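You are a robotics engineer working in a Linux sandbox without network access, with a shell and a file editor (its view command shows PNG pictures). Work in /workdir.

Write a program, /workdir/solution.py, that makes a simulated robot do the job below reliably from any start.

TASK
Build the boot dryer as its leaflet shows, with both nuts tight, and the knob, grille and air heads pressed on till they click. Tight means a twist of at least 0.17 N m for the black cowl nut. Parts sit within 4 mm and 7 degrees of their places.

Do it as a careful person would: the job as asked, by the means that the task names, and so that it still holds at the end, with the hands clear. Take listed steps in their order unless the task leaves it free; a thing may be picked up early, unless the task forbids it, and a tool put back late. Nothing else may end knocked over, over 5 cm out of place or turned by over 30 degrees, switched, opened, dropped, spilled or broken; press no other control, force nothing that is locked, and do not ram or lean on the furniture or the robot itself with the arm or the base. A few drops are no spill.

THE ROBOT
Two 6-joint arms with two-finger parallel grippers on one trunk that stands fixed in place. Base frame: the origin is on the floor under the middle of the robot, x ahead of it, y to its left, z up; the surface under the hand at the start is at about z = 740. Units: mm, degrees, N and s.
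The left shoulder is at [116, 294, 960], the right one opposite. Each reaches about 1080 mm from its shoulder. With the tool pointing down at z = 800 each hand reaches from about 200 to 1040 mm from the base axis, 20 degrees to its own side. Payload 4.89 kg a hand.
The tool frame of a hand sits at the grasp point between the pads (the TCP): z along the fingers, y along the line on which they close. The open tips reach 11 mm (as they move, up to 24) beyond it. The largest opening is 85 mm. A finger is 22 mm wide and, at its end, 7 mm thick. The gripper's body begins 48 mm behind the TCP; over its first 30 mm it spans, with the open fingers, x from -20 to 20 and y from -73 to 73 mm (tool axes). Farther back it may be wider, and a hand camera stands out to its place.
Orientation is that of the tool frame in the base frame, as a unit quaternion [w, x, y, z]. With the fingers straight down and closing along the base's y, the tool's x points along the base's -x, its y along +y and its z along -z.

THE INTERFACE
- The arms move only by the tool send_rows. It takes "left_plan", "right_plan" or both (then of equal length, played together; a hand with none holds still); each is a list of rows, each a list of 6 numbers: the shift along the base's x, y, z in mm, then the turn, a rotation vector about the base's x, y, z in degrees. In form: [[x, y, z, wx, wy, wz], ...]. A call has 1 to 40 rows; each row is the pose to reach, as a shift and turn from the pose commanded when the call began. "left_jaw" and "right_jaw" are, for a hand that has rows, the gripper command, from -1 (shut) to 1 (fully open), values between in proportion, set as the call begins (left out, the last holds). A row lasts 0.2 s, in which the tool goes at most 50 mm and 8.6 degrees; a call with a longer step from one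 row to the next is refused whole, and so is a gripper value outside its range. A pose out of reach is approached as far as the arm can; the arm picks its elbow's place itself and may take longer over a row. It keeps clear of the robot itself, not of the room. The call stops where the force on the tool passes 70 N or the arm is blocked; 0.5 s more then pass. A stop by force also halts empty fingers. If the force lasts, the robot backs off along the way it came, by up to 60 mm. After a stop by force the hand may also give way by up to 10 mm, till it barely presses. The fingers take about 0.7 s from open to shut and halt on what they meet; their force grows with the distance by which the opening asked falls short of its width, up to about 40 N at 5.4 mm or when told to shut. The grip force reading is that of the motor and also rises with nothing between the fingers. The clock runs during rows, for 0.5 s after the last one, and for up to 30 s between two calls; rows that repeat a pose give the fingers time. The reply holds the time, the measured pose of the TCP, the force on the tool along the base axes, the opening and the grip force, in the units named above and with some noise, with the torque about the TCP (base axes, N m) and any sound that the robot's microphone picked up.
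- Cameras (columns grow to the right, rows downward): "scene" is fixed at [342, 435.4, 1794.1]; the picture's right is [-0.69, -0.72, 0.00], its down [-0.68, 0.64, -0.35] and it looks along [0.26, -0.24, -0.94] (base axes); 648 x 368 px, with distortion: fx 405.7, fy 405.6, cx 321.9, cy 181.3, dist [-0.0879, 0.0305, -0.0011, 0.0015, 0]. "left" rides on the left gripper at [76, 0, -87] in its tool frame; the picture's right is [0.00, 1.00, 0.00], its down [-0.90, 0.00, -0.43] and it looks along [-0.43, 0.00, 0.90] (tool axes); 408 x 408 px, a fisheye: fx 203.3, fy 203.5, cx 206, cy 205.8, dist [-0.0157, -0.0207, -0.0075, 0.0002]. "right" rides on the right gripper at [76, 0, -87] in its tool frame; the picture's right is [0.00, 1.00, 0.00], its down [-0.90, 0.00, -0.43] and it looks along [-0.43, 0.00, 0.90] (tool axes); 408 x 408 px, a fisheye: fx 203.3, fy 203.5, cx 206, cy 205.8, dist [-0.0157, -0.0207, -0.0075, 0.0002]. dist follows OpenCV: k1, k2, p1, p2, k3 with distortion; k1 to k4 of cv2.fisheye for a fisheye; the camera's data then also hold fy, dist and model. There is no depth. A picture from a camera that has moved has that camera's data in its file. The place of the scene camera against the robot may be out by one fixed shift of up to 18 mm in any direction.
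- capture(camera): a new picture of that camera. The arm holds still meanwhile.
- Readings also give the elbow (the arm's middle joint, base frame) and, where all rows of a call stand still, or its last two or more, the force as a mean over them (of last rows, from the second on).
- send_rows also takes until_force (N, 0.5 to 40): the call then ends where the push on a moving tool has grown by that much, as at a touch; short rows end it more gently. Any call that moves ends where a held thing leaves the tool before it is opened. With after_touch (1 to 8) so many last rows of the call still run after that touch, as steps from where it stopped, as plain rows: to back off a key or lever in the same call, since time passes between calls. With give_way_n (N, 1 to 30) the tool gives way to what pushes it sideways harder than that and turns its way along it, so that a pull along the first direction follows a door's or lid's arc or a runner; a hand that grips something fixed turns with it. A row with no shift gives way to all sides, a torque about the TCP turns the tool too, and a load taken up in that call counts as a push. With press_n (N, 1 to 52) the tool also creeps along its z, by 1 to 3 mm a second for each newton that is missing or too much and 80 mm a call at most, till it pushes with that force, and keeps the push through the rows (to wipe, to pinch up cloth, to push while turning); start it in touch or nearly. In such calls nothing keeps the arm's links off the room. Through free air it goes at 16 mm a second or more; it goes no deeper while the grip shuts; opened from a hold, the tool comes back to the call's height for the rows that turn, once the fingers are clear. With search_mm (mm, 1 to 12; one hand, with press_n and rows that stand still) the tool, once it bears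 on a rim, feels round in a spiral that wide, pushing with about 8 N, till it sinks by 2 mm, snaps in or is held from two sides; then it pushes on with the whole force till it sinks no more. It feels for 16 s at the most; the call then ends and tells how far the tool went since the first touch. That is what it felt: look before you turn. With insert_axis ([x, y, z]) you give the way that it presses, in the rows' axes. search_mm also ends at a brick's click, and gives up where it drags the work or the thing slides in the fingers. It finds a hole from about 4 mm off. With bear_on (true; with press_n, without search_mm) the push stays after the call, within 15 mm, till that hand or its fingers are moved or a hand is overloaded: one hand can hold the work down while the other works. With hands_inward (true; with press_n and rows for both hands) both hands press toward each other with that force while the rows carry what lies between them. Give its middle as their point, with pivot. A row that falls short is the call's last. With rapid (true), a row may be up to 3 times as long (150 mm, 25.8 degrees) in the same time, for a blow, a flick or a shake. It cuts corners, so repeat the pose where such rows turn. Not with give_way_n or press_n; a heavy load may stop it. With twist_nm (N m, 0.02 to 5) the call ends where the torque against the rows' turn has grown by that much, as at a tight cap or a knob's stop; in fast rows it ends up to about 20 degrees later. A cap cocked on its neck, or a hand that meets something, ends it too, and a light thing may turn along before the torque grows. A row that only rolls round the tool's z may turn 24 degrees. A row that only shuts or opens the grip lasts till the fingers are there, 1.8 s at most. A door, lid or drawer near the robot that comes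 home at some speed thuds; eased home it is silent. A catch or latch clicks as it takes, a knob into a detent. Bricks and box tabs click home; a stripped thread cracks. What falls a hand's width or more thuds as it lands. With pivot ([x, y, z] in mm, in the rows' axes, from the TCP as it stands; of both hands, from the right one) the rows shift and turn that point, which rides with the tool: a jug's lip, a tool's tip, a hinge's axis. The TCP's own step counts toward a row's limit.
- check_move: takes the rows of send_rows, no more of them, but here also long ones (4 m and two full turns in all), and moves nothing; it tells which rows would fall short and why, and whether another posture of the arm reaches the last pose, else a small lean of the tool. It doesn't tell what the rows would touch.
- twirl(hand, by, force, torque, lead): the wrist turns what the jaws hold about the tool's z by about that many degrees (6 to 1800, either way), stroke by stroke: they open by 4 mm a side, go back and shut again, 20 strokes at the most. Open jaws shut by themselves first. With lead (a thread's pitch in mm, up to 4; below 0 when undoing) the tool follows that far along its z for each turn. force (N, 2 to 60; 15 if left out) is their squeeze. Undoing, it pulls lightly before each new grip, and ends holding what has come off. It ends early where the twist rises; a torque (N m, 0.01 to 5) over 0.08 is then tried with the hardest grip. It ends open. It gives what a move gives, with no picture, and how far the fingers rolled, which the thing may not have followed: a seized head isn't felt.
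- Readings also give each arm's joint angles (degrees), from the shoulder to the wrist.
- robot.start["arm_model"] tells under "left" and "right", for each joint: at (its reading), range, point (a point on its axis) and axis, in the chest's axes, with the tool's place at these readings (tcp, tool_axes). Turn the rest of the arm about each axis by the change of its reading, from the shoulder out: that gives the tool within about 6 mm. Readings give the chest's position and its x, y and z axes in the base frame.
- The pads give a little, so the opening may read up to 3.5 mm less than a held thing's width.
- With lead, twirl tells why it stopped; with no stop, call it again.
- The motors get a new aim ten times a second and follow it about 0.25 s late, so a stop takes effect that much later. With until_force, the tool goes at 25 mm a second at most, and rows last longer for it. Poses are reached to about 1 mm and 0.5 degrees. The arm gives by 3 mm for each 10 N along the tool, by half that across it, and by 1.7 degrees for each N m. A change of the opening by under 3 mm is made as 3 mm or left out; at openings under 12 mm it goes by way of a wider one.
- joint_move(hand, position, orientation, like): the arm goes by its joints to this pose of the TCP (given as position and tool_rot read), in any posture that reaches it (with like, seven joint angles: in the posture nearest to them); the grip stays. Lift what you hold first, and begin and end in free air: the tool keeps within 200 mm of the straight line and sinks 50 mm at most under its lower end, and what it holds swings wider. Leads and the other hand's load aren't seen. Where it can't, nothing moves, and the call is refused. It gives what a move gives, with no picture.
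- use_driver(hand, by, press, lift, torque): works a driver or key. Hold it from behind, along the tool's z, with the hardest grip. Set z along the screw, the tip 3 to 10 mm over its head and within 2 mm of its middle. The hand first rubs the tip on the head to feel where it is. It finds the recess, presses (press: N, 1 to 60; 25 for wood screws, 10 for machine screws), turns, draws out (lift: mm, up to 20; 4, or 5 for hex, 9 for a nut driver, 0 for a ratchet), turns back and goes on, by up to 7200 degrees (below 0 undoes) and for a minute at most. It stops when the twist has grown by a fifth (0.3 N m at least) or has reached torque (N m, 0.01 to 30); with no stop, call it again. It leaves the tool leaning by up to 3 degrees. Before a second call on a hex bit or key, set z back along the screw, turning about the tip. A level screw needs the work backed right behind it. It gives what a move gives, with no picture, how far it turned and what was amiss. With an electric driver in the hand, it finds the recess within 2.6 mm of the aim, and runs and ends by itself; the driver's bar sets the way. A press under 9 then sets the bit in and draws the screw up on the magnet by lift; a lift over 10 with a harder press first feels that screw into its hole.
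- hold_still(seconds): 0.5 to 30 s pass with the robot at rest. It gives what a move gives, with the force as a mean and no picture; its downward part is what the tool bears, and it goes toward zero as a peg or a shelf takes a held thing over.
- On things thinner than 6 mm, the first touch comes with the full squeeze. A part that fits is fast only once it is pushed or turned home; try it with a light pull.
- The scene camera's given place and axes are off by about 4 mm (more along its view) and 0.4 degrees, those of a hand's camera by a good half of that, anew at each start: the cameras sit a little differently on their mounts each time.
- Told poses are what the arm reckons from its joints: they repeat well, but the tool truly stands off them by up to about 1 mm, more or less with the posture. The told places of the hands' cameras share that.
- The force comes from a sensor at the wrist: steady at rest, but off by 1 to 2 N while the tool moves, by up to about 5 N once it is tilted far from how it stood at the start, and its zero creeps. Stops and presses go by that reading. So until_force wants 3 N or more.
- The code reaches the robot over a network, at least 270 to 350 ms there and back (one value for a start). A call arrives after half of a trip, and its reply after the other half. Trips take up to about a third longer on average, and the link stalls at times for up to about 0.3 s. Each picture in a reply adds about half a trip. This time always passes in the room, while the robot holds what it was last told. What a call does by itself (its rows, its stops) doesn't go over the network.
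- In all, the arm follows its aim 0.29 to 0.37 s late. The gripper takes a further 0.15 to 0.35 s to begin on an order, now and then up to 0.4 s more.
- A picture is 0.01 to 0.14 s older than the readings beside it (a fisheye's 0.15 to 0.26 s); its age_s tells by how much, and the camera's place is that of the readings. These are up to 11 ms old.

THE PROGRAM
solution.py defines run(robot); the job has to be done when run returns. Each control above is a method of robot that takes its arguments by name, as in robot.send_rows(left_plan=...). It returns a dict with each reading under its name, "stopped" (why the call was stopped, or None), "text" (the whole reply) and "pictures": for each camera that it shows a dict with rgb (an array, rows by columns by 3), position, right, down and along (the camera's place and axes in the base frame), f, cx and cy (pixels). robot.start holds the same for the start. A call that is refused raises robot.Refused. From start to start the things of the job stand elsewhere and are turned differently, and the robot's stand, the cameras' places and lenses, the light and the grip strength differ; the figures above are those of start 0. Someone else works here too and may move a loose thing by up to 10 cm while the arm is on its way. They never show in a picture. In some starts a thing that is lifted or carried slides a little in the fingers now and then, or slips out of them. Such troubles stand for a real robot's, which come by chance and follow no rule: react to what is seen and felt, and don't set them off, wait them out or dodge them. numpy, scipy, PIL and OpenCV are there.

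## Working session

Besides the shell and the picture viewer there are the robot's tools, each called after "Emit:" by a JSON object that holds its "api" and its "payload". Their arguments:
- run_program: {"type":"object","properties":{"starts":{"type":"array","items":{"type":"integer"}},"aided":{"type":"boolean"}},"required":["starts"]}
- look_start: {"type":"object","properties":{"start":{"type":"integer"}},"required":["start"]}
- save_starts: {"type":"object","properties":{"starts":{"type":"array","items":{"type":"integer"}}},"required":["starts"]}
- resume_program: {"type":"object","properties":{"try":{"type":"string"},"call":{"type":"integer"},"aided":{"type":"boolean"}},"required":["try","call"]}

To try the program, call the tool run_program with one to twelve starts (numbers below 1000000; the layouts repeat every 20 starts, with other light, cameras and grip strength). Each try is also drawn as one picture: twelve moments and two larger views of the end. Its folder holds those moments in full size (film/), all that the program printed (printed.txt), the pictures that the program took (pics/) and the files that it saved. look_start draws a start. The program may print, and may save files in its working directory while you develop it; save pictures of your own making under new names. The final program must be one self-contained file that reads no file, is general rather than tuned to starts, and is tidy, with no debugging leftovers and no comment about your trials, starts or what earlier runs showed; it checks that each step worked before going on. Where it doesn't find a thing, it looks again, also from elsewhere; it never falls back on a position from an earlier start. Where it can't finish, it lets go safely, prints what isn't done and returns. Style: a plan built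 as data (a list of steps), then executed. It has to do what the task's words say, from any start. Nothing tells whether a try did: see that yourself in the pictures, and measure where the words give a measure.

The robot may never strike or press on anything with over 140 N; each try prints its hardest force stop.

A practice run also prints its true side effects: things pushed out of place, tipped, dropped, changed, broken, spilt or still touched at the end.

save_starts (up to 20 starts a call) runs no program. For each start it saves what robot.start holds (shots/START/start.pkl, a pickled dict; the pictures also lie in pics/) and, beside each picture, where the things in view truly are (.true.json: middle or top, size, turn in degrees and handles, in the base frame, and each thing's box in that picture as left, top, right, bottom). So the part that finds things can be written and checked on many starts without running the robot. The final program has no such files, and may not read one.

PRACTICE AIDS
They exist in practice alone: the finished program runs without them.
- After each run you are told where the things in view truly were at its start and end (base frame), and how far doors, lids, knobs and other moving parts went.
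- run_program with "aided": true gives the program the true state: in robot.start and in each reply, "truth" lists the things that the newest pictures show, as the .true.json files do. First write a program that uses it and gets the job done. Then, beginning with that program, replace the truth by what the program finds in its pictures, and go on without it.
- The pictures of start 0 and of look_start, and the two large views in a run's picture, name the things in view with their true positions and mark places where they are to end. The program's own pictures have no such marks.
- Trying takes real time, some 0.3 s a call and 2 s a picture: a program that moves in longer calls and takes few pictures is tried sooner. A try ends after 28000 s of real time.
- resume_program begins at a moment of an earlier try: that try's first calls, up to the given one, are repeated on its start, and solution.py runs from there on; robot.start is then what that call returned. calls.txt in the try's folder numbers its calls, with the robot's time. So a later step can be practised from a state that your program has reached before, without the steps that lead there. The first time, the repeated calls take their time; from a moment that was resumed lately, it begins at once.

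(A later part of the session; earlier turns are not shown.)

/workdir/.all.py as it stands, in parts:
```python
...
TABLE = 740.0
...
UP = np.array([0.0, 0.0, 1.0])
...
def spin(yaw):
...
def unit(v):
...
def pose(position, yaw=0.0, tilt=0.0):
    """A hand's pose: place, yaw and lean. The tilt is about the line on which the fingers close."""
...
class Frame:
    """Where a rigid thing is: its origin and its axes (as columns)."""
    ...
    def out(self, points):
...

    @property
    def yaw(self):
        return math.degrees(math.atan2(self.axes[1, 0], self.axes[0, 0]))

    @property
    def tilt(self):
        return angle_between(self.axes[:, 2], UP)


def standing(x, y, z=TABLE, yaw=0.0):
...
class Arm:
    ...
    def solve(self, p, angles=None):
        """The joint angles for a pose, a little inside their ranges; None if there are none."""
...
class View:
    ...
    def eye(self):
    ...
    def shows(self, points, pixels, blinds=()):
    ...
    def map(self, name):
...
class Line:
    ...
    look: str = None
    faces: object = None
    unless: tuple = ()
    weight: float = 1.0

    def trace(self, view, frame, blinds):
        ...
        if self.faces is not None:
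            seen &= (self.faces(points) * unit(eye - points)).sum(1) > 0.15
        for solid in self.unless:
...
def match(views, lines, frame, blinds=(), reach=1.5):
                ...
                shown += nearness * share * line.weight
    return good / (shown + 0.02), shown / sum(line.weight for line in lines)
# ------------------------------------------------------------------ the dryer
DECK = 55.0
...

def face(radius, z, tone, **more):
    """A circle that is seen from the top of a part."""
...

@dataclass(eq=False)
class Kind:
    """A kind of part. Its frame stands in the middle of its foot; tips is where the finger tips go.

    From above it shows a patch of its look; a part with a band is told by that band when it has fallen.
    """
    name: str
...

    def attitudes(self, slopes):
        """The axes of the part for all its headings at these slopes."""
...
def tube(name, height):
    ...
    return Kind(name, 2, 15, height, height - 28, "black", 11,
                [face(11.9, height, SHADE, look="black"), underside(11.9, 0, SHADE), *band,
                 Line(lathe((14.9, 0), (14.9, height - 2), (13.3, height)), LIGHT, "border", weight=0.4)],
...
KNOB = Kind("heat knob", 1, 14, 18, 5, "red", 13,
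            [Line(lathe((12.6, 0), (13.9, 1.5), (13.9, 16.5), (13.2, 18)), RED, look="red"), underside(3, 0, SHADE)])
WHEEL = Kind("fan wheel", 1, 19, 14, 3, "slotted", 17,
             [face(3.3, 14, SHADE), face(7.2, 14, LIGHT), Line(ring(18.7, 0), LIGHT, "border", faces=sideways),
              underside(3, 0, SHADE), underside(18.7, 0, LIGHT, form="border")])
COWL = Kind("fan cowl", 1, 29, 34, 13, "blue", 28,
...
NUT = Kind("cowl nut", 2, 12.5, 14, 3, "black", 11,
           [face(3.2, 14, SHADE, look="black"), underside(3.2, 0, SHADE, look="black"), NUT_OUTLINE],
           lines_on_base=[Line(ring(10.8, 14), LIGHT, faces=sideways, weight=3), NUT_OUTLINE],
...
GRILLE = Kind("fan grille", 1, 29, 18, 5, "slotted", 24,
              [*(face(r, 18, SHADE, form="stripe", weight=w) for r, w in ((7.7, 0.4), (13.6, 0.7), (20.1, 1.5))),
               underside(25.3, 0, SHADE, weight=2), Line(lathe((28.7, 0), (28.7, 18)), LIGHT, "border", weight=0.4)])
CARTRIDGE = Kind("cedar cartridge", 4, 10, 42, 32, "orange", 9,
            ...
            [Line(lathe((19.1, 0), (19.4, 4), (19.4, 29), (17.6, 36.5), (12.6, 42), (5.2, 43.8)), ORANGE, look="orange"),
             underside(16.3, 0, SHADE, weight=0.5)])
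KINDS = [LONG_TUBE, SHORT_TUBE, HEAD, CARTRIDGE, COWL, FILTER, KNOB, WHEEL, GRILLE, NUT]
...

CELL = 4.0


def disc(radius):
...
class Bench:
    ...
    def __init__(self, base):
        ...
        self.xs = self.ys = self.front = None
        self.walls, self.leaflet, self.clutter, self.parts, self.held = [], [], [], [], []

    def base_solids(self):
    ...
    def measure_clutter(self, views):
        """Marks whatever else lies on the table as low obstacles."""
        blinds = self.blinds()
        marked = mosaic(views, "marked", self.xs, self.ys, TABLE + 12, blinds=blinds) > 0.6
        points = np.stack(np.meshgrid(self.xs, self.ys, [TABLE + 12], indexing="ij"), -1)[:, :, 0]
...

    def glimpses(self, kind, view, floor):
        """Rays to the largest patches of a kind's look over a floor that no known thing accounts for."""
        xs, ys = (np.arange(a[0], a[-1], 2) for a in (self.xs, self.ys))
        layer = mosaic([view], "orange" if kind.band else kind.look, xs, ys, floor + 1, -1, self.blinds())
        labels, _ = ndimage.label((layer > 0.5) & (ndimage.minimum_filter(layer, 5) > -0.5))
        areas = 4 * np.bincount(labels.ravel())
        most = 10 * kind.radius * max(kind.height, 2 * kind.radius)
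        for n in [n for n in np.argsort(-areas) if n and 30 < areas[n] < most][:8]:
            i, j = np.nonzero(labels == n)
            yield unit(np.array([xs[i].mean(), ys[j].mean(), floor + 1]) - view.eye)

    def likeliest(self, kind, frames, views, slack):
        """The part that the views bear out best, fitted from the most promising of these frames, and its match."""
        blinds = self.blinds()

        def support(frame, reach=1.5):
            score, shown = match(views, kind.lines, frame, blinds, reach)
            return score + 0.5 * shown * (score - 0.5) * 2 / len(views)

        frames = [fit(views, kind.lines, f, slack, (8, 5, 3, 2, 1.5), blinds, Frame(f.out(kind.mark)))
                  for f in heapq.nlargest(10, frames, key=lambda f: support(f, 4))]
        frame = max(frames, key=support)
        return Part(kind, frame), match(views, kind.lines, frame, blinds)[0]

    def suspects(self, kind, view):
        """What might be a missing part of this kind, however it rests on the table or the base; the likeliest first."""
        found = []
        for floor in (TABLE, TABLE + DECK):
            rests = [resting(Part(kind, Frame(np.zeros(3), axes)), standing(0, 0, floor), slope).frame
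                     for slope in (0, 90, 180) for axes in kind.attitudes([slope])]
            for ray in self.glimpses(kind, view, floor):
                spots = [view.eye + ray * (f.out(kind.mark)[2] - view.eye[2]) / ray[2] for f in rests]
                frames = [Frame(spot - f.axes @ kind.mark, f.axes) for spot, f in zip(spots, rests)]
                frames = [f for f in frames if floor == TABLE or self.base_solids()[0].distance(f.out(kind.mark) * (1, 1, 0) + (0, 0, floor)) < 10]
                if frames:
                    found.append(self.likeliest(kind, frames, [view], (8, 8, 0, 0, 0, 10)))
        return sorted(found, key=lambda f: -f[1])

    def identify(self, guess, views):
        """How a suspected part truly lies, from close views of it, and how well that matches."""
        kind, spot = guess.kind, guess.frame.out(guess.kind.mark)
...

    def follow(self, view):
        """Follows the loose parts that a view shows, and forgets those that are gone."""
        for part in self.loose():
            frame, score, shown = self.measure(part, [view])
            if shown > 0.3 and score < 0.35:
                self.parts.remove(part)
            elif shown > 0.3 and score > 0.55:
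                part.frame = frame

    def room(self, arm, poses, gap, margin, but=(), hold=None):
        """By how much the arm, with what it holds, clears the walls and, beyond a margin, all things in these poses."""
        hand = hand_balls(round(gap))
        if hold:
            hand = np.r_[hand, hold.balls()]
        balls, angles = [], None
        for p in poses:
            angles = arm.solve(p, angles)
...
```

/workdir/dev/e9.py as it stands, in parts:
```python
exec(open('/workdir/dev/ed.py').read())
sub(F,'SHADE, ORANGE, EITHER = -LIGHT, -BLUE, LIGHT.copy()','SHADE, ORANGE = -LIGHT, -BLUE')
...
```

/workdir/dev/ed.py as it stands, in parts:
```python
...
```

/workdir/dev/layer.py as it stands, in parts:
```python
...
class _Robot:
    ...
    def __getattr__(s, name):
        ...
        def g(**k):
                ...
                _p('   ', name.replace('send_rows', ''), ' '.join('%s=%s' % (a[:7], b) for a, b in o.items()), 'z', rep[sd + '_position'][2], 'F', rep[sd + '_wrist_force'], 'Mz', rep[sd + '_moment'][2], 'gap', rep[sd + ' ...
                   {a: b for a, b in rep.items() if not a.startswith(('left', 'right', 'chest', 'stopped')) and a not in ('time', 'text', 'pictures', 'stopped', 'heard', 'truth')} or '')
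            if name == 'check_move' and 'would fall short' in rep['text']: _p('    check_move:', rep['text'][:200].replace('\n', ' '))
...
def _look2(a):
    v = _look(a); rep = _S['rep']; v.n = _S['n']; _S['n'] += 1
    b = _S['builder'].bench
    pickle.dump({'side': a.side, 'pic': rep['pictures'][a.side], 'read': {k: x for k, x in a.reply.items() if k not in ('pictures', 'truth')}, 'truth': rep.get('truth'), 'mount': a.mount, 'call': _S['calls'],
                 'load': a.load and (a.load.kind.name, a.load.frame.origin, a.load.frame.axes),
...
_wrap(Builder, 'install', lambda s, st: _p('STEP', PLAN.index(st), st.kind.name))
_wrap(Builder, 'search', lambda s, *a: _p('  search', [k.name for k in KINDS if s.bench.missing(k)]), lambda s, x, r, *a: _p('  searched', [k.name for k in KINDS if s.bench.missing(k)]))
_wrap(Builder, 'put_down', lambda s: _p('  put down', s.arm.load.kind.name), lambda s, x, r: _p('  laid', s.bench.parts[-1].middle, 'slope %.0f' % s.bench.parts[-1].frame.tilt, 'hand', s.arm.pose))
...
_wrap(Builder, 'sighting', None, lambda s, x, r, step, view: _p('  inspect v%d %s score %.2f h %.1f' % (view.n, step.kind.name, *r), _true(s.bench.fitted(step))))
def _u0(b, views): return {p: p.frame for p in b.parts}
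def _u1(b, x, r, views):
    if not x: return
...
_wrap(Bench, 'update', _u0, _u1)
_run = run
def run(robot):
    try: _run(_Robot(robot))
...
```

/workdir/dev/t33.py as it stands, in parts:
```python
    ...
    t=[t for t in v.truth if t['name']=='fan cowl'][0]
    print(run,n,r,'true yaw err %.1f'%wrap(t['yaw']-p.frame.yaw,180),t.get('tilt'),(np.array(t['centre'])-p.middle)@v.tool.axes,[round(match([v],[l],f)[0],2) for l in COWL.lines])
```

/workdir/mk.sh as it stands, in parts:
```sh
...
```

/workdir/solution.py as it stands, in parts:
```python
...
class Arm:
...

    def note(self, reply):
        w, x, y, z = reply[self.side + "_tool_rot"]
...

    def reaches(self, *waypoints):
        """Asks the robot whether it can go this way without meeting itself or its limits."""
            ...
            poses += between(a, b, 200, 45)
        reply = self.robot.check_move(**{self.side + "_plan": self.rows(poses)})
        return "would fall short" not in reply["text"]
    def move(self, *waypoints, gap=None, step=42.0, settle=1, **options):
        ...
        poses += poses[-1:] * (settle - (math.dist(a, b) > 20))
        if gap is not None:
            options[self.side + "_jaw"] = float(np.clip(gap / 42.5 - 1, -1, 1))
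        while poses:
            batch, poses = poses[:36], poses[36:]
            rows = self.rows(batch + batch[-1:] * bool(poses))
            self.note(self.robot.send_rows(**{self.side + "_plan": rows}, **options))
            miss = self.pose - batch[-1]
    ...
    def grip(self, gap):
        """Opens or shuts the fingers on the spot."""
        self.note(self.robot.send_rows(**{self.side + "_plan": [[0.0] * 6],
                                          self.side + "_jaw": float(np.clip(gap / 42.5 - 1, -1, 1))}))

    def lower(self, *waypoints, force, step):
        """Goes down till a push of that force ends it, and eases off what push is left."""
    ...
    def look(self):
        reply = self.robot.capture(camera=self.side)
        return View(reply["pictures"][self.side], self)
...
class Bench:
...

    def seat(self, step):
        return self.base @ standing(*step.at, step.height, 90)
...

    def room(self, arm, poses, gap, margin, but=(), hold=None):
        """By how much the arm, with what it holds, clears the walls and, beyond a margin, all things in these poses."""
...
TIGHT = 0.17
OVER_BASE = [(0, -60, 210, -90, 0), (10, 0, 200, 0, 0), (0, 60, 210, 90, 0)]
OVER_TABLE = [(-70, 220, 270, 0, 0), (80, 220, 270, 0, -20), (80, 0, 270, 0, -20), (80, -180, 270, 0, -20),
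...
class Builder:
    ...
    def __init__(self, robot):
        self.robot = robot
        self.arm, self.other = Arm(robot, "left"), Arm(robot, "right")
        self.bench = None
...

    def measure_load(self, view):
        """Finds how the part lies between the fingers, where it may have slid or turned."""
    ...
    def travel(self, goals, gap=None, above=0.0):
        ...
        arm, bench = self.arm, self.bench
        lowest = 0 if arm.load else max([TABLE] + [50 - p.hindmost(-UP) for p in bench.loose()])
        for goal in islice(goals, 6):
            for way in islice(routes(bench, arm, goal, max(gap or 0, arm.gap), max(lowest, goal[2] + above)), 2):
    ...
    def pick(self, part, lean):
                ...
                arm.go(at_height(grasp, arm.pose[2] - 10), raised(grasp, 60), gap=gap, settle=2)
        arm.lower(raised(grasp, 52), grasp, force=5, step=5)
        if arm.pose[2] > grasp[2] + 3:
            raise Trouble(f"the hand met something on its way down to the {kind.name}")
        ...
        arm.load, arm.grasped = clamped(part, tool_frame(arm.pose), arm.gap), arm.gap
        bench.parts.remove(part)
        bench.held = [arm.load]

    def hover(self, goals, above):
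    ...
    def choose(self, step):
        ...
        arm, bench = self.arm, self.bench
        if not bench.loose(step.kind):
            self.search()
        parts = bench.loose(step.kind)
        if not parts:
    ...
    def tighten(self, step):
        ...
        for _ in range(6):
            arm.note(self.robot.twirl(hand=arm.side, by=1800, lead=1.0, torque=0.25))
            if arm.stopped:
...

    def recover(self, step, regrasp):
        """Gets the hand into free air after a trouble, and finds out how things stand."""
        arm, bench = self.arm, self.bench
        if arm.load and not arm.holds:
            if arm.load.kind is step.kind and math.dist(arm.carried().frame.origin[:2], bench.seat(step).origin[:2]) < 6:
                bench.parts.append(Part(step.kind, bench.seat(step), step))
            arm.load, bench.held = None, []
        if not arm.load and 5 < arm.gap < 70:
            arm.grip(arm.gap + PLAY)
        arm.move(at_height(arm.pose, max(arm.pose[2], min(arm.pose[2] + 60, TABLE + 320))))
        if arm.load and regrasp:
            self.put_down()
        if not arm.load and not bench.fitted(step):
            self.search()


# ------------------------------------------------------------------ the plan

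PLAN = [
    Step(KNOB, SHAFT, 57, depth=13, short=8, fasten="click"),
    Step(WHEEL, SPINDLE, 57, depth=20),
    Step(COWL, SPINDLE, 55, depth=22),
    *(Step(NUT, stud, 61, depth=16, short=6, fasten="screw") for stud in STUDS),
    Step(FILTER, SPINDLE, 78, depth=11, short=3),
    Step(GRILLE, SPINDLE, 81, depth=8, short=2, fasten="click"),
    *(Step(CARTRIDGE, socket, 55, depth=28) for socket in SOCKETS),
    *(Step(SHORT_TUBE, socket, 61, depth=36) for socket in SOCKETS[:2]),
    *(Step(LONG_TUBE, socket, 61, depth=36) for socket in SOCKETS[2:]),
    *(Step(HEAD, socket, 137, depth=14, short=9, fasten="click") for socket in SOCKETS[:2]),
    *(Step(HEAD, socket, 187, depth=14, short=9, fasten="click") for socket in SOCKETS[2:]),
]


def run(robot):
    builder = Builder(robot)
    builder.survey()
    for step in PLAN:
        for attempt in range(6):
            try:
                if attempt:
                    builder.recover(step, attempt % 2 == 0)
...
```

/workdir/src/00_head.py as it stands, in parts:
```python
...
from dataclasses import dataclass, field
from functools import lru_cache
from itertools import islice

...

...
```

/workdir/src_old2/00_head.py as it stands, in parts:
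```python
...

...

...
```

```bash
cd /workdir && cat > dev/e10.py <<'E'
exec(open('/workdir/dev/ed.py').read())
sub(F,'    faces: object = None\n','    faces: object = None\n    facing: float = 0.15\n')
sub(F,'.sum(1) > 0.15','.sum(1) > self.facing')
swap(T,'def face(radius','@dataclass(eq=False)\nclass Kind','''def face(radius, z, tone, facing=0.3, **more):
    """A circle that is seen from the top of a part."""
    return Line(ring(radius, z), tone, faces=upward, facing=facing, **more)


def underside(radius, tone, **more):
    """A circle that is seen from the foot of a part."""
    return Line(ring(radius, 0), tone, faces=downward, facing=0.3, **more)


''')
for a,b in (('underside(11.9, 0, ','underside(11.9, '),('underside(3, 0, ','underside(3, '),('underside(18.7, 0, ','underside(18.7, '),('underside(3.2, 0, ','underside(3.2, '),('underside(25.3, 0, ','underside(25.3, '),('underside(16.3, 0, ','underside(16.3, ')): sub(T,a,b,0)
sub(T,'face(r, 18, SHADE, form="stripe", weight=w)','face(r, 18, SHADE, 0.5, form="stripe", weight=w)')
sub(T,'''    @property
    def mark(self):
        """The point on the axis round which the part's look or band shows."""
''','''    @property
    def sign(self):
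        """The look that tells the part however it lies."""
        return "orange" if self.band else self.look

    @property
    def mark(self):
        """The point on the axis round which that sign shows."""
''')
sub(T,'''    From above it shows a patch of its look; a part with a band is told by that band when it has fallen.
''','''    Standing, it shows a patch of its look from above; band is the height of an orange band round it.
''')
sub(B,'self.walls, self.leaflet, self.clutter, self.parts, self.held = [], [], [], [], []','self.walls, self.leaflet, self.clutter, self.parts, self.held = [], [], [], [], []\n        self.first_views, self.first_blinds = [], []')
sub(B,'''        """Marks whatever else lies on the table as low obstacles."""
        blinds = self.blinds()
''','''        """Marks whatever else lies on the table as low obstacles, and keeps the views to tell changes by."""
        blinds = self.blinds()
        self.first_views, self.first_blinds = views, blinds
''')
swap(B,'    def glimpses(','    def follow(','''    def glimpses(self, kind, view, floor):
        """Rays to the largest patches of a kind's sign over a floor that are new, and no known thing."""
        xs, ys = (np.arange(a[0], a[-1], 2) for a in (self.xs, self.ys))
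        if floor > TABLE:
            xs, ys = (c + np.arange(-span, span, 2) for c, span in zip(self.base.origin, (100, 165)))
        layer = mosaic([view], kind.sign, xs, ys, floor + 1, -1, self.blinds())
        first = [v for v in self.first_views if math.dist(v.eye, view.eye) < 15]
        old = mosaic(first, kind.sign, xs, ys, floor + 1, 0, self.first_blinds)
        labels, _ = ndimage.label((layer - ndimage.maximum_filter(old, 5) > 0.5) & (ndimage.minimum_filter(layer, 5) > -0.5))
        areas = 4 * np.bincount(labels.ravel())
        most = 10 * kind.radius * max(kind.height, 2 * kind.radius)
        for n in [n for n in np.argsort(-areas) if n and 30 < areas[n] < most][:8]:
            i, j = np.nonzero(labels == n)
            yield unit(np.array([xs[i].mean(), ys[j].mean(), floor + 1]) - view.eye)

    def support(self, part, views, blinds, reach=1.5):
        """The match of a part, raised or lowered by how much of it the views show."""
        score, shown = match(views, part.kind.lines, part.frame, blinds, reach)
        return score + (score - 0.5) * shown / len(views)

    def likeliest(self, guesses, views, slack):
        """Fits the most promising guesses at how a part lies, and returns the best."""
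        blinds = self.blinds()
        parts = [Part(p.kind, fit(views, p.kind.lines, p.frame, slack, (8, 5, 3, 2, 1.5), blinds, Frame(p.mark)))
                 for p in heapq.nlargest(10, guesses, key=lambda p: self.support(p, views, blinds, 4))]
        return max(parts, key=lambda p: self.support(p, views, blinds))

    def suspects(self, kind, view):
        """What may be a missing part, however it rests on the table or the base, the likeliest first."""
        found = []
        for floor in FLOORS:
            rests = [resting(kind.marked_at(UP, axes), standing(0, 0, floor), slope)
                     for slope in (0, 90, 180) for axes in kind.attitudes([slope])]
            for ray in self.glimpses(kind, view, floor):
                guesses = [kind.marked_at(view.eye + ray * (p.mark - view.eye)[2] / ray[2], p.frame.axes) for p in rests]
                part = self.likeliest(guesses, [view], (8, 8, 0, 0, 0, 10))
                found.append((match([view], kind.lines, part.frame, self.blinds())[0], part))
        return [part for score, part in sorted(found, key=lambda f: -f[0]) if score > 0.45]

    def identify(self, suspect, views):
        """Adds the missing part that close views show at a suspect's place, if they show one."""
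        gram, sums = 0.01 * np.eye(3), 0.01 * suspect.mark
        for view in views:
            rays = [ray for floor in FLOORS for ray in self.glimpses(suspect.kind, view, floor)]
            ray = max(rays, key=lambda r: r @ (suspect.mark - view.eye), default=UP)
            if np.linalg.norm(np.cross(ray, suspect.mark - view.eye)) < 40:
                across = np.eye(3) - np.outer(ray, ray)
                gram, sums = gram + across, sums + across @ view.eye
        parts, blinds = [], self.blinds()
        for kind in (k for k in KINDS if k.sign == suspect.kind.sign and self.missing(k)):
            guesses = [kind.marked_at(spot, axes) for spot in (suspect.mark, np.linalg.solve(gram, sums))
                       for axes in (suspect.frame.axes, *kind.attitudes(range(0, 181, 30)))]
            parts.append(self.likeliest(guesses, views, (8, 8, 8, 15, 15, 15)))
        part = max(parts, key=lambda p: self.support(p, views, blinds))
        score = match(views, part.kind.lines, part.frame, blinds)[0]
        for floor in FLOORS:
            rest = resting(part, standing(*part.middle[:2], floor), 90 * round(part.frame.tilt / 90))
            rest.frame, rest_score, _ = self.measure(rest, views)
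            if rest_score > score - 0.1:
                part = rest
        if score > 0.62:
            self.parts.append(part.reversed() if part.kind.reversible and part.frame.tilt > 90 else part)

''')
sub(B,'CELL = 4.0\n','CELL = 4.0\nFLOORS = (TABLE, TABLE + DECK)\n')
sub(T,'''    def attitudes(self, slopes):''','''    def marked_at(self, point, axes):
        return Part(self, Frame(point - axes @ self.mark, axes))

    def attitudes(self, slopes):''')
sub(T,'''    @property
    def axis(self):''','''    @property
    def mark(self):
        return self.frame.out(self.kind.mark)

    @property
    def axis(self):''')
E
python dev/e10.py; cat > dev/t21.py <<'E'
from off import *
for k in map(int,sys.argv[1:]):
    A,st,vs=survey(k); T=truths(vs); t=time.time(); vs=vs[2:]
    b=Bench(find_base(st,np.array([600,150.]),400)); b.measure_base(vs,A['left']); b.measure_room(vs); t1=time.time()
    for kind in KINDS: b.find(kind,vs)
    t2=time.time(); b.measure_clutter(vs)
    o=b.base.origin; e=[]
    for p in b.parts:
        d=min([np.linalg.norm(p.frame.origin[:2]-x['centre'][:2]) for x in T if p.kind.name in x['name']]); 
        if p.kind is not HEAD or d<10: e.append(d)
    sc=[(round(float(b.measure(p,vs)[1]),2),p.kind.name) for p in b.parts]
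    print(k,len(b.parts),'err %.1f'%max(e),sorted(sc)[:3],len(b.clutter),round(t1-t,1),round(t2-t1,1),round(time.time()-t2,1),flush=True)
E
cd dev; export OMP_NUM_THREADS=1; python t21.py $(seq 0 9) > a.txt 2>&1 & cd /workdir/dev; sleep 2; python t21.py $(seq 10 19) > b.txt 2>&1; wait; cat a.txt b.txt
```

```text
0 19 err 1.8 [(0.79, 'fan grille'), (0.81, 'heat knob'), (0.83, 'long air tube')] 8 1.7 5.0 0.9
1 19 err 1.8 [(0.65, 'cowl nut'), (0.72, 'fan grille'), (0.76, 'heat knob')] 7 1.6 5.4 1.0
2 19 err 1.6 [(0.8, 'dust filter'), (0.8, 'fan wheel'), (0.83, 'fan grille')] 8 1.5 3.4 0.9
3 19 err 1.0 [(0.83, 'fan grille'), (0.88, 'cedar cartridge'), (0.89, 'short air tube')] 7 1.5 3.6 1.0
4 19 err 2.0 [(0.64, 'fan grille'), (0.72, 'cowl nut'), (0.77, 'cedar cartridge')] 8 1.5 5.2 0.9
5 19 err 1.7 [(0.72, 'dust filter'), (0.75, 'cowl nut'), (0.78, 'cedar cartridge')] 7 1.5 3.5 0.9
6 19 err 2.4 [(0.81, 'cowl nut'), (0.86, 'dust filter'), (0.86, 'fan grille')] 8 1.5 3.6 1.0
7 19 err 2.6 [(0.8, 'cowl nut'), (0.85, 'dust filter'), (0.86, 'air head')] 9 1.5 3.6 0.9
8 19 err 1.7 [(0.72, 'dust filter'), (0.83, 'cowl nut'), (0.83, 'cowl nut')] 8 1.6 3.3 0.9
9 19 err 1.5 [(0.75, 'cowl nut'), (0.83, 'heat knob'), (0.84, 'fan grille')] 9 1.5 3.6 1.0
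10 19 err 2.6 [(0.75, 'dust filter'), (0.85, 'cedar cartridge'), (0.86, 'cedar cartridge')] 7 1.6 3.5 0.9
11 19 err 1.9 [(0.77, 'cowl nut'), (0.8, 'fan grille'), (0.84, 'dust filter')] 9 1.6 3.6 0.9
12 19 err 1.7 [(0.81, 'cowl nut'), (0.86, 'fan grille'), (0.88, 'cedar cartridge')] 7 1.6 3.3 0.9
13 19 err 1.2 [(0.81, 'cowl nut'), (0.81, 'fan grille'), (0.88, 'dust filter')] 7 1.5 3.5 1.0
14 19 err 2.8 [(0.8, 'cowl nut'), (0.83, 'fan wheel'), (0.85, 'cowl nut')] 8 1.5 3.2 0.9
15 19 err 1.5 [(0.77, 'cowl nut'), (0.82, 'cedar cartridge'), (0.84, 'fan grille')] 8 1.5 3.5 0.9
16 19 err 3.0 [(0.84, 'fan cowl'), (0.84, 'short air tube'), (0.85, 'fan grille')] 7 1.6 3.3 1.0
17 19 err 1.6 [(0.85, 'short air tube'), (0.89, 'cowl nut'), (0.9, 'fan cowl')] 8 1.6 3.5 0.9
18 19 err 1.6 [(0.75, 'fan grille'), (0.81, 'cowl nut'), (0.84, 'dust filter')] 9 1.5 5.2 1.0
19 19 err 1.1 [(0.8, 'cowl nut'), (0.87, 'fan cowl'), (0.87, 'short air tube')] 7 1.5 3.5 1.0
```

```bash
cd /workdir && cat > dev/t43.py <<'E'
exec(open('/workdir/dev/lab.py').read())
R={}
for run in sorted(os.path.basename(r) for r in glob.glob('/workdir/runs/015_*'))[int(sys.argv[1])::2]:
    ds=[pickle.load(open(f,'rb')) for f in sorted(glob.glob(f'/workdir/runs/{run}/v*.pkl'))]
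    for n in range(11,len(ds)):
        if ds[n]['load'] and not ds[n-1]['load']:
            for m in (n-2,n-1):
                v=runview(run,m); b=v.bench; k=KIND[ds[n]['load'][0]]
                if not b.loose(k): continue
                p=min(b.loose(k),key=lambda p:math.dist(p.middle[:2],v.arm.pose[:2])); f,s,sh=b.measure(p,[v])
                R.setdefault((k.name,n-m),[]).append((round(float(s),2),round(float(sh),2),run[-3:],m))
pickle.dump(R,open(f'/workdir/dev/r{sys.argv[1]}.pkl','wb'))
E
export OMP_NUM_THREADS=1; python dev/t43.py 0 & sleep 2; python dev/t43.py 1; wait; python - <<'E'
import pickle
A,B=[pickle.load(open(f'/workdir/dev/r{i}.pkl','rb')) for i in (0,1)]
for k in sorted(A):
    L=A[k]+B.get(k,[]); print(k,len(L),'score',sorted(L)[:3],'shown',sorted(l[1] for l in L)[:3])
E
```

```text
('air head', 1) 28 score [(0.84, 0.67, '103', 82), (0.85, 0.67, '111', 85), (0.86, 0.67, '101', 88)] shown [0.67, 0.67, 0.67]
('air head', 2) 28 score [(0.71, 0.39, '114', 82), (0.74, 0.39, '115', 86), (0.75, 0.51, '111', 76)] shown [0.36, 0.37, 0.38]
('cedar cartridge', 1) 44 score [(0.7, 1.0, '118', 49), (0.75, 1.0, '112', 59), (0.78, 1.0, '111', 49)] shown [1.0, 1.0, 1.0]
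('cedar cartridge', 2) 44 score [(0.66, 1.0, '118', 48), (0.72, 1.0, '111', 48), (0.77, 1.0, '100', 48)] shown [0.69, 0.96, 1.0]
('cowl nut', 1) 30 score [(0.85, 0.67, '116', 27), (0.89, 0.67, '114', 22), (0.91, 0.67, '119', 22)] shown [0.67, 0.67, 0.67]
('cowl nut', 2) 30 score [(0.92, 0.65, '114', 25), (0.95, 0.67, '112', 31), (0.95, 0.67, '113', 24)] shown [0.65, 0.65, 0.67]
('dust filter', 1) 11 score [(0.76, 1.0, '100', 34), (0.78, 1.0, '114', 31), (0.88, 1.0, '112', 39)] shown [1.0, 1.0, 1.0]
('dust filter', 2) 11 score [(0.69, 1.0, '112', 38), (0.74, 1.0, '114', 30), (0.81, 1.0, '101', 32)] shown [1.0, 1.0, 1.0]
('fan cowl', 1) 12 score [(0.86, 0.7, '113', 21), (0.86, 0.7, '114', 18), (0.89, 0.68, '111', 21)] shown [0.68, 0.68, 0.69]
('fan cowl', 2) 12 score [(0.84, 0.49, '113', 20), (0.9, 0.5, '100', 20), (0.9, 0.72, '112', 23)] shown [0.49, 0.49, 0.5]
('fan grille', 1) 11 score [(0.93, 0.6, '100', 41), (0.93, 0.6, '101', 37), (0.94, 0.6, '103', 38)] shown [0.6, 0.6, 0.6]
('fan grille', 2) 11 score [(0.83, 0.4, '100', 40), (0.94, 0.6, '103', 37), (0.94, 0.6, '115', 38)] shown [0.4, 0.6, 0.6]
('fan wheel', 1) 12 score [(0.93, 0.46, '103', 14), (0.93, 0.46, '115', 14), (0.95, 0.46, '116', 14)] shown [0.45, 0.46, 0.46]
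('fan wheel', 2) 12 score [(0.92, 0.44, '101', 13), (0.94, 0.44, '119', 13), (0.95, 0.44, '117', 13)] shown [0.4, 0.44, 0.44]
('heat knob', 1) 12 score [(0.81, 0.5, '114', 10), (0.83, 0.5, '112', 16), (0.86, 0.5, '100', 10)] shown [0.5, 0.5, 0.5]
('heat knob', 2) 12 score [(0.91, 0.47, '114', 9), (0.94, 0.48, '101', 9), (0.95, 0.33, '112', 15)] shown [0.33, 0.46, 0.47]
('long air tube', 1) 14 score [(0.78, 0.42, '101', 72), (0.79, 0.47, '115', 71), (0.8, 0.5, '116', 67)] shown [0.42, 0.47, 0.49]
('long air tube', 2) 14 score [(0.72, 0.3, '115', 70), (0.78, 0.31, '116', 66), (0.8, 0.32, '114', 66)] shown [0.25, 0.3, 0.31]
('short air tube', 1) 19 score [(0.74, 0.5, '118', 61), (0.79, 0.5, '100', 65), (0.8, 0.5, '111', 57)] shown [0.49, 0.5, 0.5]
('short air tube', 2) 19 score [(0.75, 0.44, '114', 58), (0.77, 0.49, '103', 57), (0.8, 0.43, '100', 64)] shown [0.42, 0.42, 0.43]
```

```bash
cd /workdir && cat > dev/e11.py <<'E'
exec(open('/workdir/dev/ed.py').read())
sub(F,'shown / sum(line.weight for line in lines)','shown / sum(line.weight for line in lines if line.faces is not downward)')
E
python dev/e11.py; cat > dev/t44.py <<'E'
exec(open('/workdir/dev/lab.py').read())
R=[]
for run in ['015_start100','015_start101','015_start103','015_start111','015_start112','015_start114','015_start115','015_start116'][int(sys.argv[1])::2]:
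    for n in range(9,len(glob.glob(f'/workdir/runs/{run}/v*.pkl'))):
        v=runview(run,n)
        if v.arm.load: continue
        b=roomed(run,v)
        for p in b.loose():
            f,s,sh=b.measure(p,[v])
            if sh>0.3:
                T=[t for t in v.truth if t['name'].endswith(p.kind.name)]; d=min([math.dist(t['centre'],p.middle) for t in T],default=-1)
                # what an empty place scores
                q=Part(p.kind,Frame(p.frame.origin+spin(37*n)@(55,0,0),p.frame.axes)); f2,s2,sh2=b.measure(q,[v],(8,5,3,2,1.5))
                R.append((round(float(s),2),round(float(sh),2),p.kind.name,run[-3:],n,round(d),round(math.dist(f.origin,p.frame.origin),1),float(s2) if sh2>0.3 else 0))
pickle.dump(R,open(f'/workdir/dev/r{sys.argv[1]}.pkl','wb'))
E
export OMP_NUM_THREADS=1; python dev/t44.py 0 & sleep 2; python dev/t44.py 1; wait; python - <<'E'
import pickle,numpy as np
R=sum([pickle.load(open(f'/workdir/dev/r{i}.pkl','rb')) for i in (0,1)],[]); print(len(R))
for r in sorted(R)[:25]: print(r[:7])
print(sorted(R,key=lambda r:-r[6])[:6])
for k in sorted({r[2] for r in R}): print(k,np.percentile([r[7] for r in R if r[2]==k],(50,90,97,100)).round(2))
E
```

```text
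1355
(0.0, 0.72, 'heat knob', '112', 14, 93, 0.0)
(0.04, 0.65, 'fan grille', '100', 39, 55, 4.3)
(0.1, 0.69, 'fan cowl', '111', 18, 77, 4.4)
(0.43, 0.77, 'cowl nut', '112', 11, 1, 1.1)
(0.44, 0.45, 'cowl nut', '112', 14, 1, 0.1)
(0.47, 0.37, 'fan grille', '100', 24, 0, 0.9)
(0.5, 0.4, 'cowl nut', '100', 20, 1, 0.5)
(0.51, 0.65, 'cowl nut', '100', 25, 0, 1.0)
(0.55, 0.33, 'long air tube', '112', 10, 1, 0.3)
(0.56, 0.54, 'short air tube', '116', 27, 1, 0.7)
(0.58, 0.37, 'fan grille', '116', 30, 1, 0.4)
(0.58, 0.49, 'fan grille', '116', 29, 2, 1.9)
(0.59, 0.49, 'cowl nut', '100', 13, 0, 0.6)
(0.59, 0.54, 'short air tube', '111', 25, 1, 0.7)
(0.59, 0.66, 'air head', '115', 73, 1, 0.6)
(0.6, 0.66, 'long air tube', '101', 45, 1, 0.5)
(0.62, 0.46, 'cowl nut', '100', 19, 1, 0.7)
(0.63, 0.42, 'cowl nut', '112', 18, 1, 1.1)
(0.63, 0.48, 'cowl nut', '100', 24, 1, 1.1)
(0.63, 0.54, 'short air tube', '114', 10, 1, 0.4)
(0.63, 0.63, 'fan grille', '100', 28, 0, 0.8)
(0.64, 0.48, 'fan grille', '115', 16, 2, 2.0)
(0.64, 0.66, 'fan grille', '115', 13, 2, 0.6)
(0.65, 0.81, 'dust filter', '116', 9, 1, 1.3)
(0.66, 0.6, 'cowl nut', '100', 17, 1, 1.6)
[(0.96, 1.0, 'cedar cartridge', '101', 55, 5, 4.8, 9.90487778585389e-07), (0.92, 0.44, 'cedar cartridge', '116', 25, 2, 4.8, 2.6474848749918824e-06), (0.93, 0.71, 'cedar cartridge', '116', 25, 2, 4.6, 2.022384853590152e-06), (0.1, 0.69, 'fan cowl', '111', 18, 77, 4.4, 0.0004919951339311296), (0.04, 0.65, 'fan grille', '100', 39, 55, 4.3, 0.10246593060377775), (0.8, 0.67, 'short air tube', '116', 54, 3, 4.1, 0.01024604233926688)]
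air head [0.   0.   0.06 0.26]
cedar cartridge [0.   0.   0.   0.17]
cowl nut [0.   0.   0.1  0.17]
dust filter [0. 0. 0. 0.]
fan cowl [0.01 0.12 0.15 0.17]
fan grille [0.07 0.11 0.19 0.23]
fan wheel [0.04 0.17 0.21 0.22]
heat knob [0. 0. 0. 0.]
long air tube [0.04 0.17 0.21 0.24]
short air tube [0.03 0.15 0.19 0.36]
```

```bash
cd /workdir && cat > dev/e12.py <<'E'
exec(open('/workdir/dev/ed.py').read())
swap(B,'    def follow(self, view):','    def room(','''    def follow(self, view):
        """Follows the base and the loose parts that a view shows, and forgets the parts that are gone."""
        solids = [s for p in self.parts for s in p.solids()]
        score, shown = match([view], BASE_LINES[:1], self.base, solids)
        if shown > 0.3 and score < 0.25:
            self.follow_base([view], solids)
        for part in self.loose():
            frame, score, shown = self.measure(part, [view])
            if shown > 0.3 and score < 0.6:
                frame, score, shown = self.measure(part, [view], (8, 5, 3, 2, 1.5))
            if shown > 0.3 and score < 0.35:
                self.parts.remove(part)
            elif shown > 0.3 and score > 0.5:
                part.frame = frame

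''')
sub(B,'''    def seat(self, step):''','''    def lacking(self):
        return [kind for kind in KINDS for _ in range(self.missing(kind))]

    def seat(self, step):''')
sub(B,'''        return [part for score, part in sorted(found, key=lambda f: -f[0]) if score > 0.45]''','''        return [part for score, part in sorted(found, key=lambda f: -f[0])
                if score > 0.45 and all(s.distance(part.mark) > 0 for s in self.clutter)]''')
swap(U,'OVER_BASE = [','    def measure_load(','''LOOKOUTS = [pose((520, y, 1060)) for y in (200, 350, 0)]
OVER_BASE = [(0, -60, 210, -90, 0), (10, 0, 200, 0, 0), (0, 60, 210, 90, 0)]
OVER_TABLE = [(-70, 220, 270, 0, 0), (80, 220, 270, 0, -20), (80, 0, 270, 0, -20), (80, -180, 270, 0, -20),
              (-70, -200, 270, 0, 0), (-70, 0, 270, 0, 0)]


class Builder:
    """Carries out steps with the left arm, while the right one keeps out of the way."""

    def __init__(self, robot):
        self.robot = robot
        self.arm, self.other = Arm(robot, "left"), Arm(robot, "right")
        self.overviews = [View(robot.start["pictures"][a.side], a) for a in (self.arm, self.other)]
        self.bench, self.stations, self.lost = None, [], 0

    # -- looking

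    def tour(self, poses):
        """Pictures from those of these poses, all high over the table, that the arm can reach."""
        arm = self.arm
        return [arm.look() for p in poses if arm.solve(p) is not None and arm.reaches(p) and arm.move(p, settle=2)]

    def survey(self, attempt):
        """Finds the base, the room and the parts; each further attempt looks from other places."""
        self.other.move(PARKED)
        if attempt:
            self.overviews = self.tour(raised(p, 15 * attempt) for p in LOOKOUTS)
        base = find_base(self.overviews, (600, 150), 400)
        if base is None:
            raise Trouble("the base is not in sight")
        self.stations = [pose(base.origin + (x, y, z + 15 * attempt), yaw, tilt) for x, y, z, yaw, tilt in OVER_TABLE + OVER_BASE]
        views = self.tour(self.stations)
        self.bench = bench = Bench(base)
        bench.measure_base(views, self.arm)
        bench.measure_room(views)
        for kind in KINDS:
            bench.find(kind, views)
        self.search()
        bench.measure_clutter(views)

    def look_from(self, poses, gap=85):
        """A picture from the first of these poses that has room and can be reached."""
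        arm = self.arm
        arm.go(self.travel((p for p in poses if self.bench.room(arm, [p], gap, 12) > 0), gap), settle=2)
        return arm.look()

    def search(self):
        """Looks over the table from one place after another, till no part is missing."""
        bench = self.bench
        for station in sorted(self.stations, key=lambda p: math.dist(p[:2], self.arm.pose[:2])):
            if not bench.lacking():
                break
            with suppress(Trouble):
                view = self.look_from(raised(station, z) for z in (0, 50, 100))
                bench.follow(view)
                for kind in dict.fromkeys(bench.lacking()):
                    for suspect in bench.suspects(kind, view)[:2]:
                        if bench.missing(kind):
                            self.examine(suspect, view)
        self.lost = len(bench.lacking())

    def examine(self, suspect, view):
        """Looks closely at what may be a missing part, from three sides."""
        bench, views = self.bench, [view]
        top = np.r_[suspect.middle[:2], suspect.hindmost(UP) + max(suspect.kind.height, 2 * suspect.kind.radius)]
        inward = unit((bench.base.origin - top) * (1, 1, 0))
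        bench.parts.append(suspect)
        for side in (-110, 0, 110):
            with suppress(Trouble):
                views.append(self.look_from(pose(top + z * UP + back * inward, side + turn, tilt)
                                            for z, back in ((45, 0), (60, 60), (110, 0), (130, 90), (200, 0))
                                            for tilt in (-25, 0) for turn in (0, 30, -30)))
        bench.parts.remove(suspect)
        if len(views) > 1:
            bench.identify(suspect, views[1:] if len(views) > 2 else views)

    def refresh(self, view):
        """Follows the loose parts in a view; tells whether the hand could stay where it is."""
        self.bench.follow(view)
        if len(self.bench.lacking()) <= self.lost:
            return True
        self.search()
        return False

''')
sub(U,'''        lowest = 0 if arm.load else max([TABLE] + [50 - p.hindmost(-UP) for p in bench.loose()])
''','''        tops = [-p.hindmost(-UP) for p in bench.loose()] + [TABLE + kind.height for kind in bench.lacking()]
        lowest = 0 if arm.load else 50 + max(tops, default=TABLE)
''')
sub(U,'''        arm.lower(raised(grasp, 52), grasp, force=5, step=5)
''','''        bench.parts.remove(part)
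        arm.lower(raised(grasp, 52), grasp, force=5, step=5)
''')
sub(U,'''        bench.parts.remove(part)
        bench.held = [arm.load]''','''        bench.held = [arm.load]''')
sub(U,'''        if not bench.loose(step.kind):
            self.search()
        parts''','''        parts''')
swap(U,'    def recover(self',None,'''    def recover(self, step, regrasp):
        """Gets the hand into free air after a trouble, and finds out how things stand."""
        arm, bench = self.arm, self.bench
        if arm.load and not arm.holds:
            if arm.load.kind is step.kind and math.dist(arm.carried().frame.origin[:2], bench.seat(step).origin[:2]) < 6:
                bench.parts.append(Part(step.kind, bench.seat(step), step))
            arm.load, bench.held = None, []
        self.back_off()
        if arm.load and regrasp:
            self.put_down()
        if not arm.load:
            self.search()

    def back_off(self):
        """Opens fingers that hold no load, and lifts the hand."""
        arm = self.arm
        if not arm.load and 5 < arm.gap < 70:
            arm.grip(arm.gap + PLAY)
        arm.move(at_height(arm.pose, max(arm.pose[2], min(arm.pose[2] + 60, TABLE + 320))))

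    def attempt(self, step, attempt):
        if attempt:
            self.recover(step, attempt % 2 == 0)
        self.install(step)

    def finish(self):
        """Sets down whatever the hand still holds, and takes the hand clear of the work."""
        arm = self.arm
        with suppress(Trouble):
            if arm.holds:
                self.put_down()
        with suppress(Trouble):
            if arm.holds:
                arm.lower(at_height(arm.pose, TABLE), force=4, step=4)
        arm.load = None
        with suppress(Trouble):
            self.back_off()
            if self.bench and self.bench.walls:
                arm.go(self.travel([arm.home]))


''')
swap(R,'def run(robot):',None,'''def persist(action, attempts=8):
    """Tries an action till it succeeds; the last trouble is passed on."""
    for attempt in range(attempts):
        try:
            return action(attempt)
        except Trouble as trouble:
            if attempt == attempts - 1:
                raise
            print(f"Trying again: {trouble}.")


def run(robot):
    builder, steps = Builder(robot), list(PLAN)
    try:
        persist(builder.survey)
        while steps:
            persist(partial(builder.attempt, steps[0]))
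            steps.pop(0)
    except Trouble as trouble:
        print(f"Stopped: {trouble}.")
    finally:
        builder.finish()
        print("Not done: " + ", ".join(step.kind.name for step in steps) if steps else "The boot dryer is built.")
''')
sub('/workdir/src/00_head.py','import lru_cache','import lru_cache, partial')
sub(A,'''    def note(self, reply):''','''    def ask(self, control, **arguments):
        try:
            return getattr(self.robot, control)(**arguments)
        except self.robot.Refused as refusal:
            raise Trouble(f"the robot refused: {refusal}") from refusal

    def note(self, reply):''')
sub(A,'self.robot.check_move(**','self.ask("check_move", **')
sub(A,'self.robot.send_rows(**{self.side + "_plan": rows}','self.ask("send_rows", **{self.side + "_plan": rows}')
swap(A,'        self.note(self.robot.send_rows(**{self.side + "_plan": [[0.0] * 6]','    def lower(','''        self.note(self.ask("send_rows", **{self.side + "_plan": [[0.0] * 6]}, **self.jaw(gap)))

''')
sub(A,'''        if gap is not None:
            options[self.side + "_jaw"] = float(np.clip(gap / 42.5 - 1, -1, 1))
''','''        if gap is not None:
            options.update(self.jaw(gap))
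''')
sub(A,'''    def reaches(self''','''    def jaw(self, gap):
        return {self.side + "_jaw": float(np.clip(gap / 42.5 - 1, -1, 1))}

    def reaches(self''')
sub(A,'self.robot.capture(camera=self.side)','self.ask("capture", camera=self.side)')
sub(U,'arm.note(self.robot.twirl(hand','arm.note(arm.ask("twirl", hand')
sub(U,'        self.robot = robot\n','')
# dev layer
sub(L,"def _u0(b, views)","def _u0(b, *a)")
swap(L,"def _u1(b","_run = run","""def _u1(b, x, r, *a):
    v = a[-1][-1] if isinstance(a[-1], list) else a[-1]
    for p in x:
        if p not in b.parts: _p('  GONE', 'v%d' % v.n, p.kind.name, x[p].origin, _true(p))
        elif math.dist(p.frame.origin, x[p].origin) > 5: _p('  JUMP', 'v%d' % v.n, p.kind.name, x[p].origin, p.frame.origin, _true(p))
    for p in b.parts:
        if p not in x: _p('  FOUND', 'v%d' % v.n, p.kind.name, p.middle, 'axis', (100 * p.axis).round(), 'tilt %.0f' % p.frame.tilt, 'm %.2f' % match(a[-1], p.kind.lines, p.frame, b.blinds(p))[0], _true(p))
_wrap(Bench, 'follow', _u0, _u1)
_wrap(Bench, 'identify', _u0, _u1)
_wrap(Builder, 'examine', lambda s, p, v: _p('  suspect v%d' % v.n, p.kind.name, p.middle, 'axis', (100 * p.axis).round(), 'm %.2f' % match([v], p.kind.lines, p.frame, s.bench.blinds())[0], _true(p)))
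""")
sub(L,"lambda s, *a: _p('  search', [k.name for k in KINDS if s.bench.missing(k)]), lambda s, x, r, *a: _p('  searched', [k.name for k in KINDS if s.bench.missing(k)]))","lambda s, *a: s.bench.lacking() and (_p('  search', [k.name for k in s.bench.lacking()]) or 1), lambda s, x, r, *a: x and _p('  searched', [k.name for k in s.bench.lacking()]))")
sub(L,"'text', 'pictures', 'stopped', 'heard', 'truth')}","'text', 'pictures', 'stopped', 'heard', 'truth') and 'so far' not in a}")
sub(L,"b = _S['builder'].bench\n","b = _S['builder'].bench; b = b if b and b.walls else None\n")
E
python dev/e12.py; ./mk.sh dev/layer.py; sed -n '/def examine/,/def refresh/p' solution.py | head -5
```

```text
1773 solution.py
    def examine(self, suspect, view):
        """Looks closely at what may be a missing part, from three sides."""
        bench, views = self.bench, [view]
        top = np.r_[suspect.middle[:2], suspect.hindmost(UP) + max(suspect.kind.height, 2 * suspect.kind.radius)]
        inward = unit((bench.base.origin - top) * (1, 1, 0))
```

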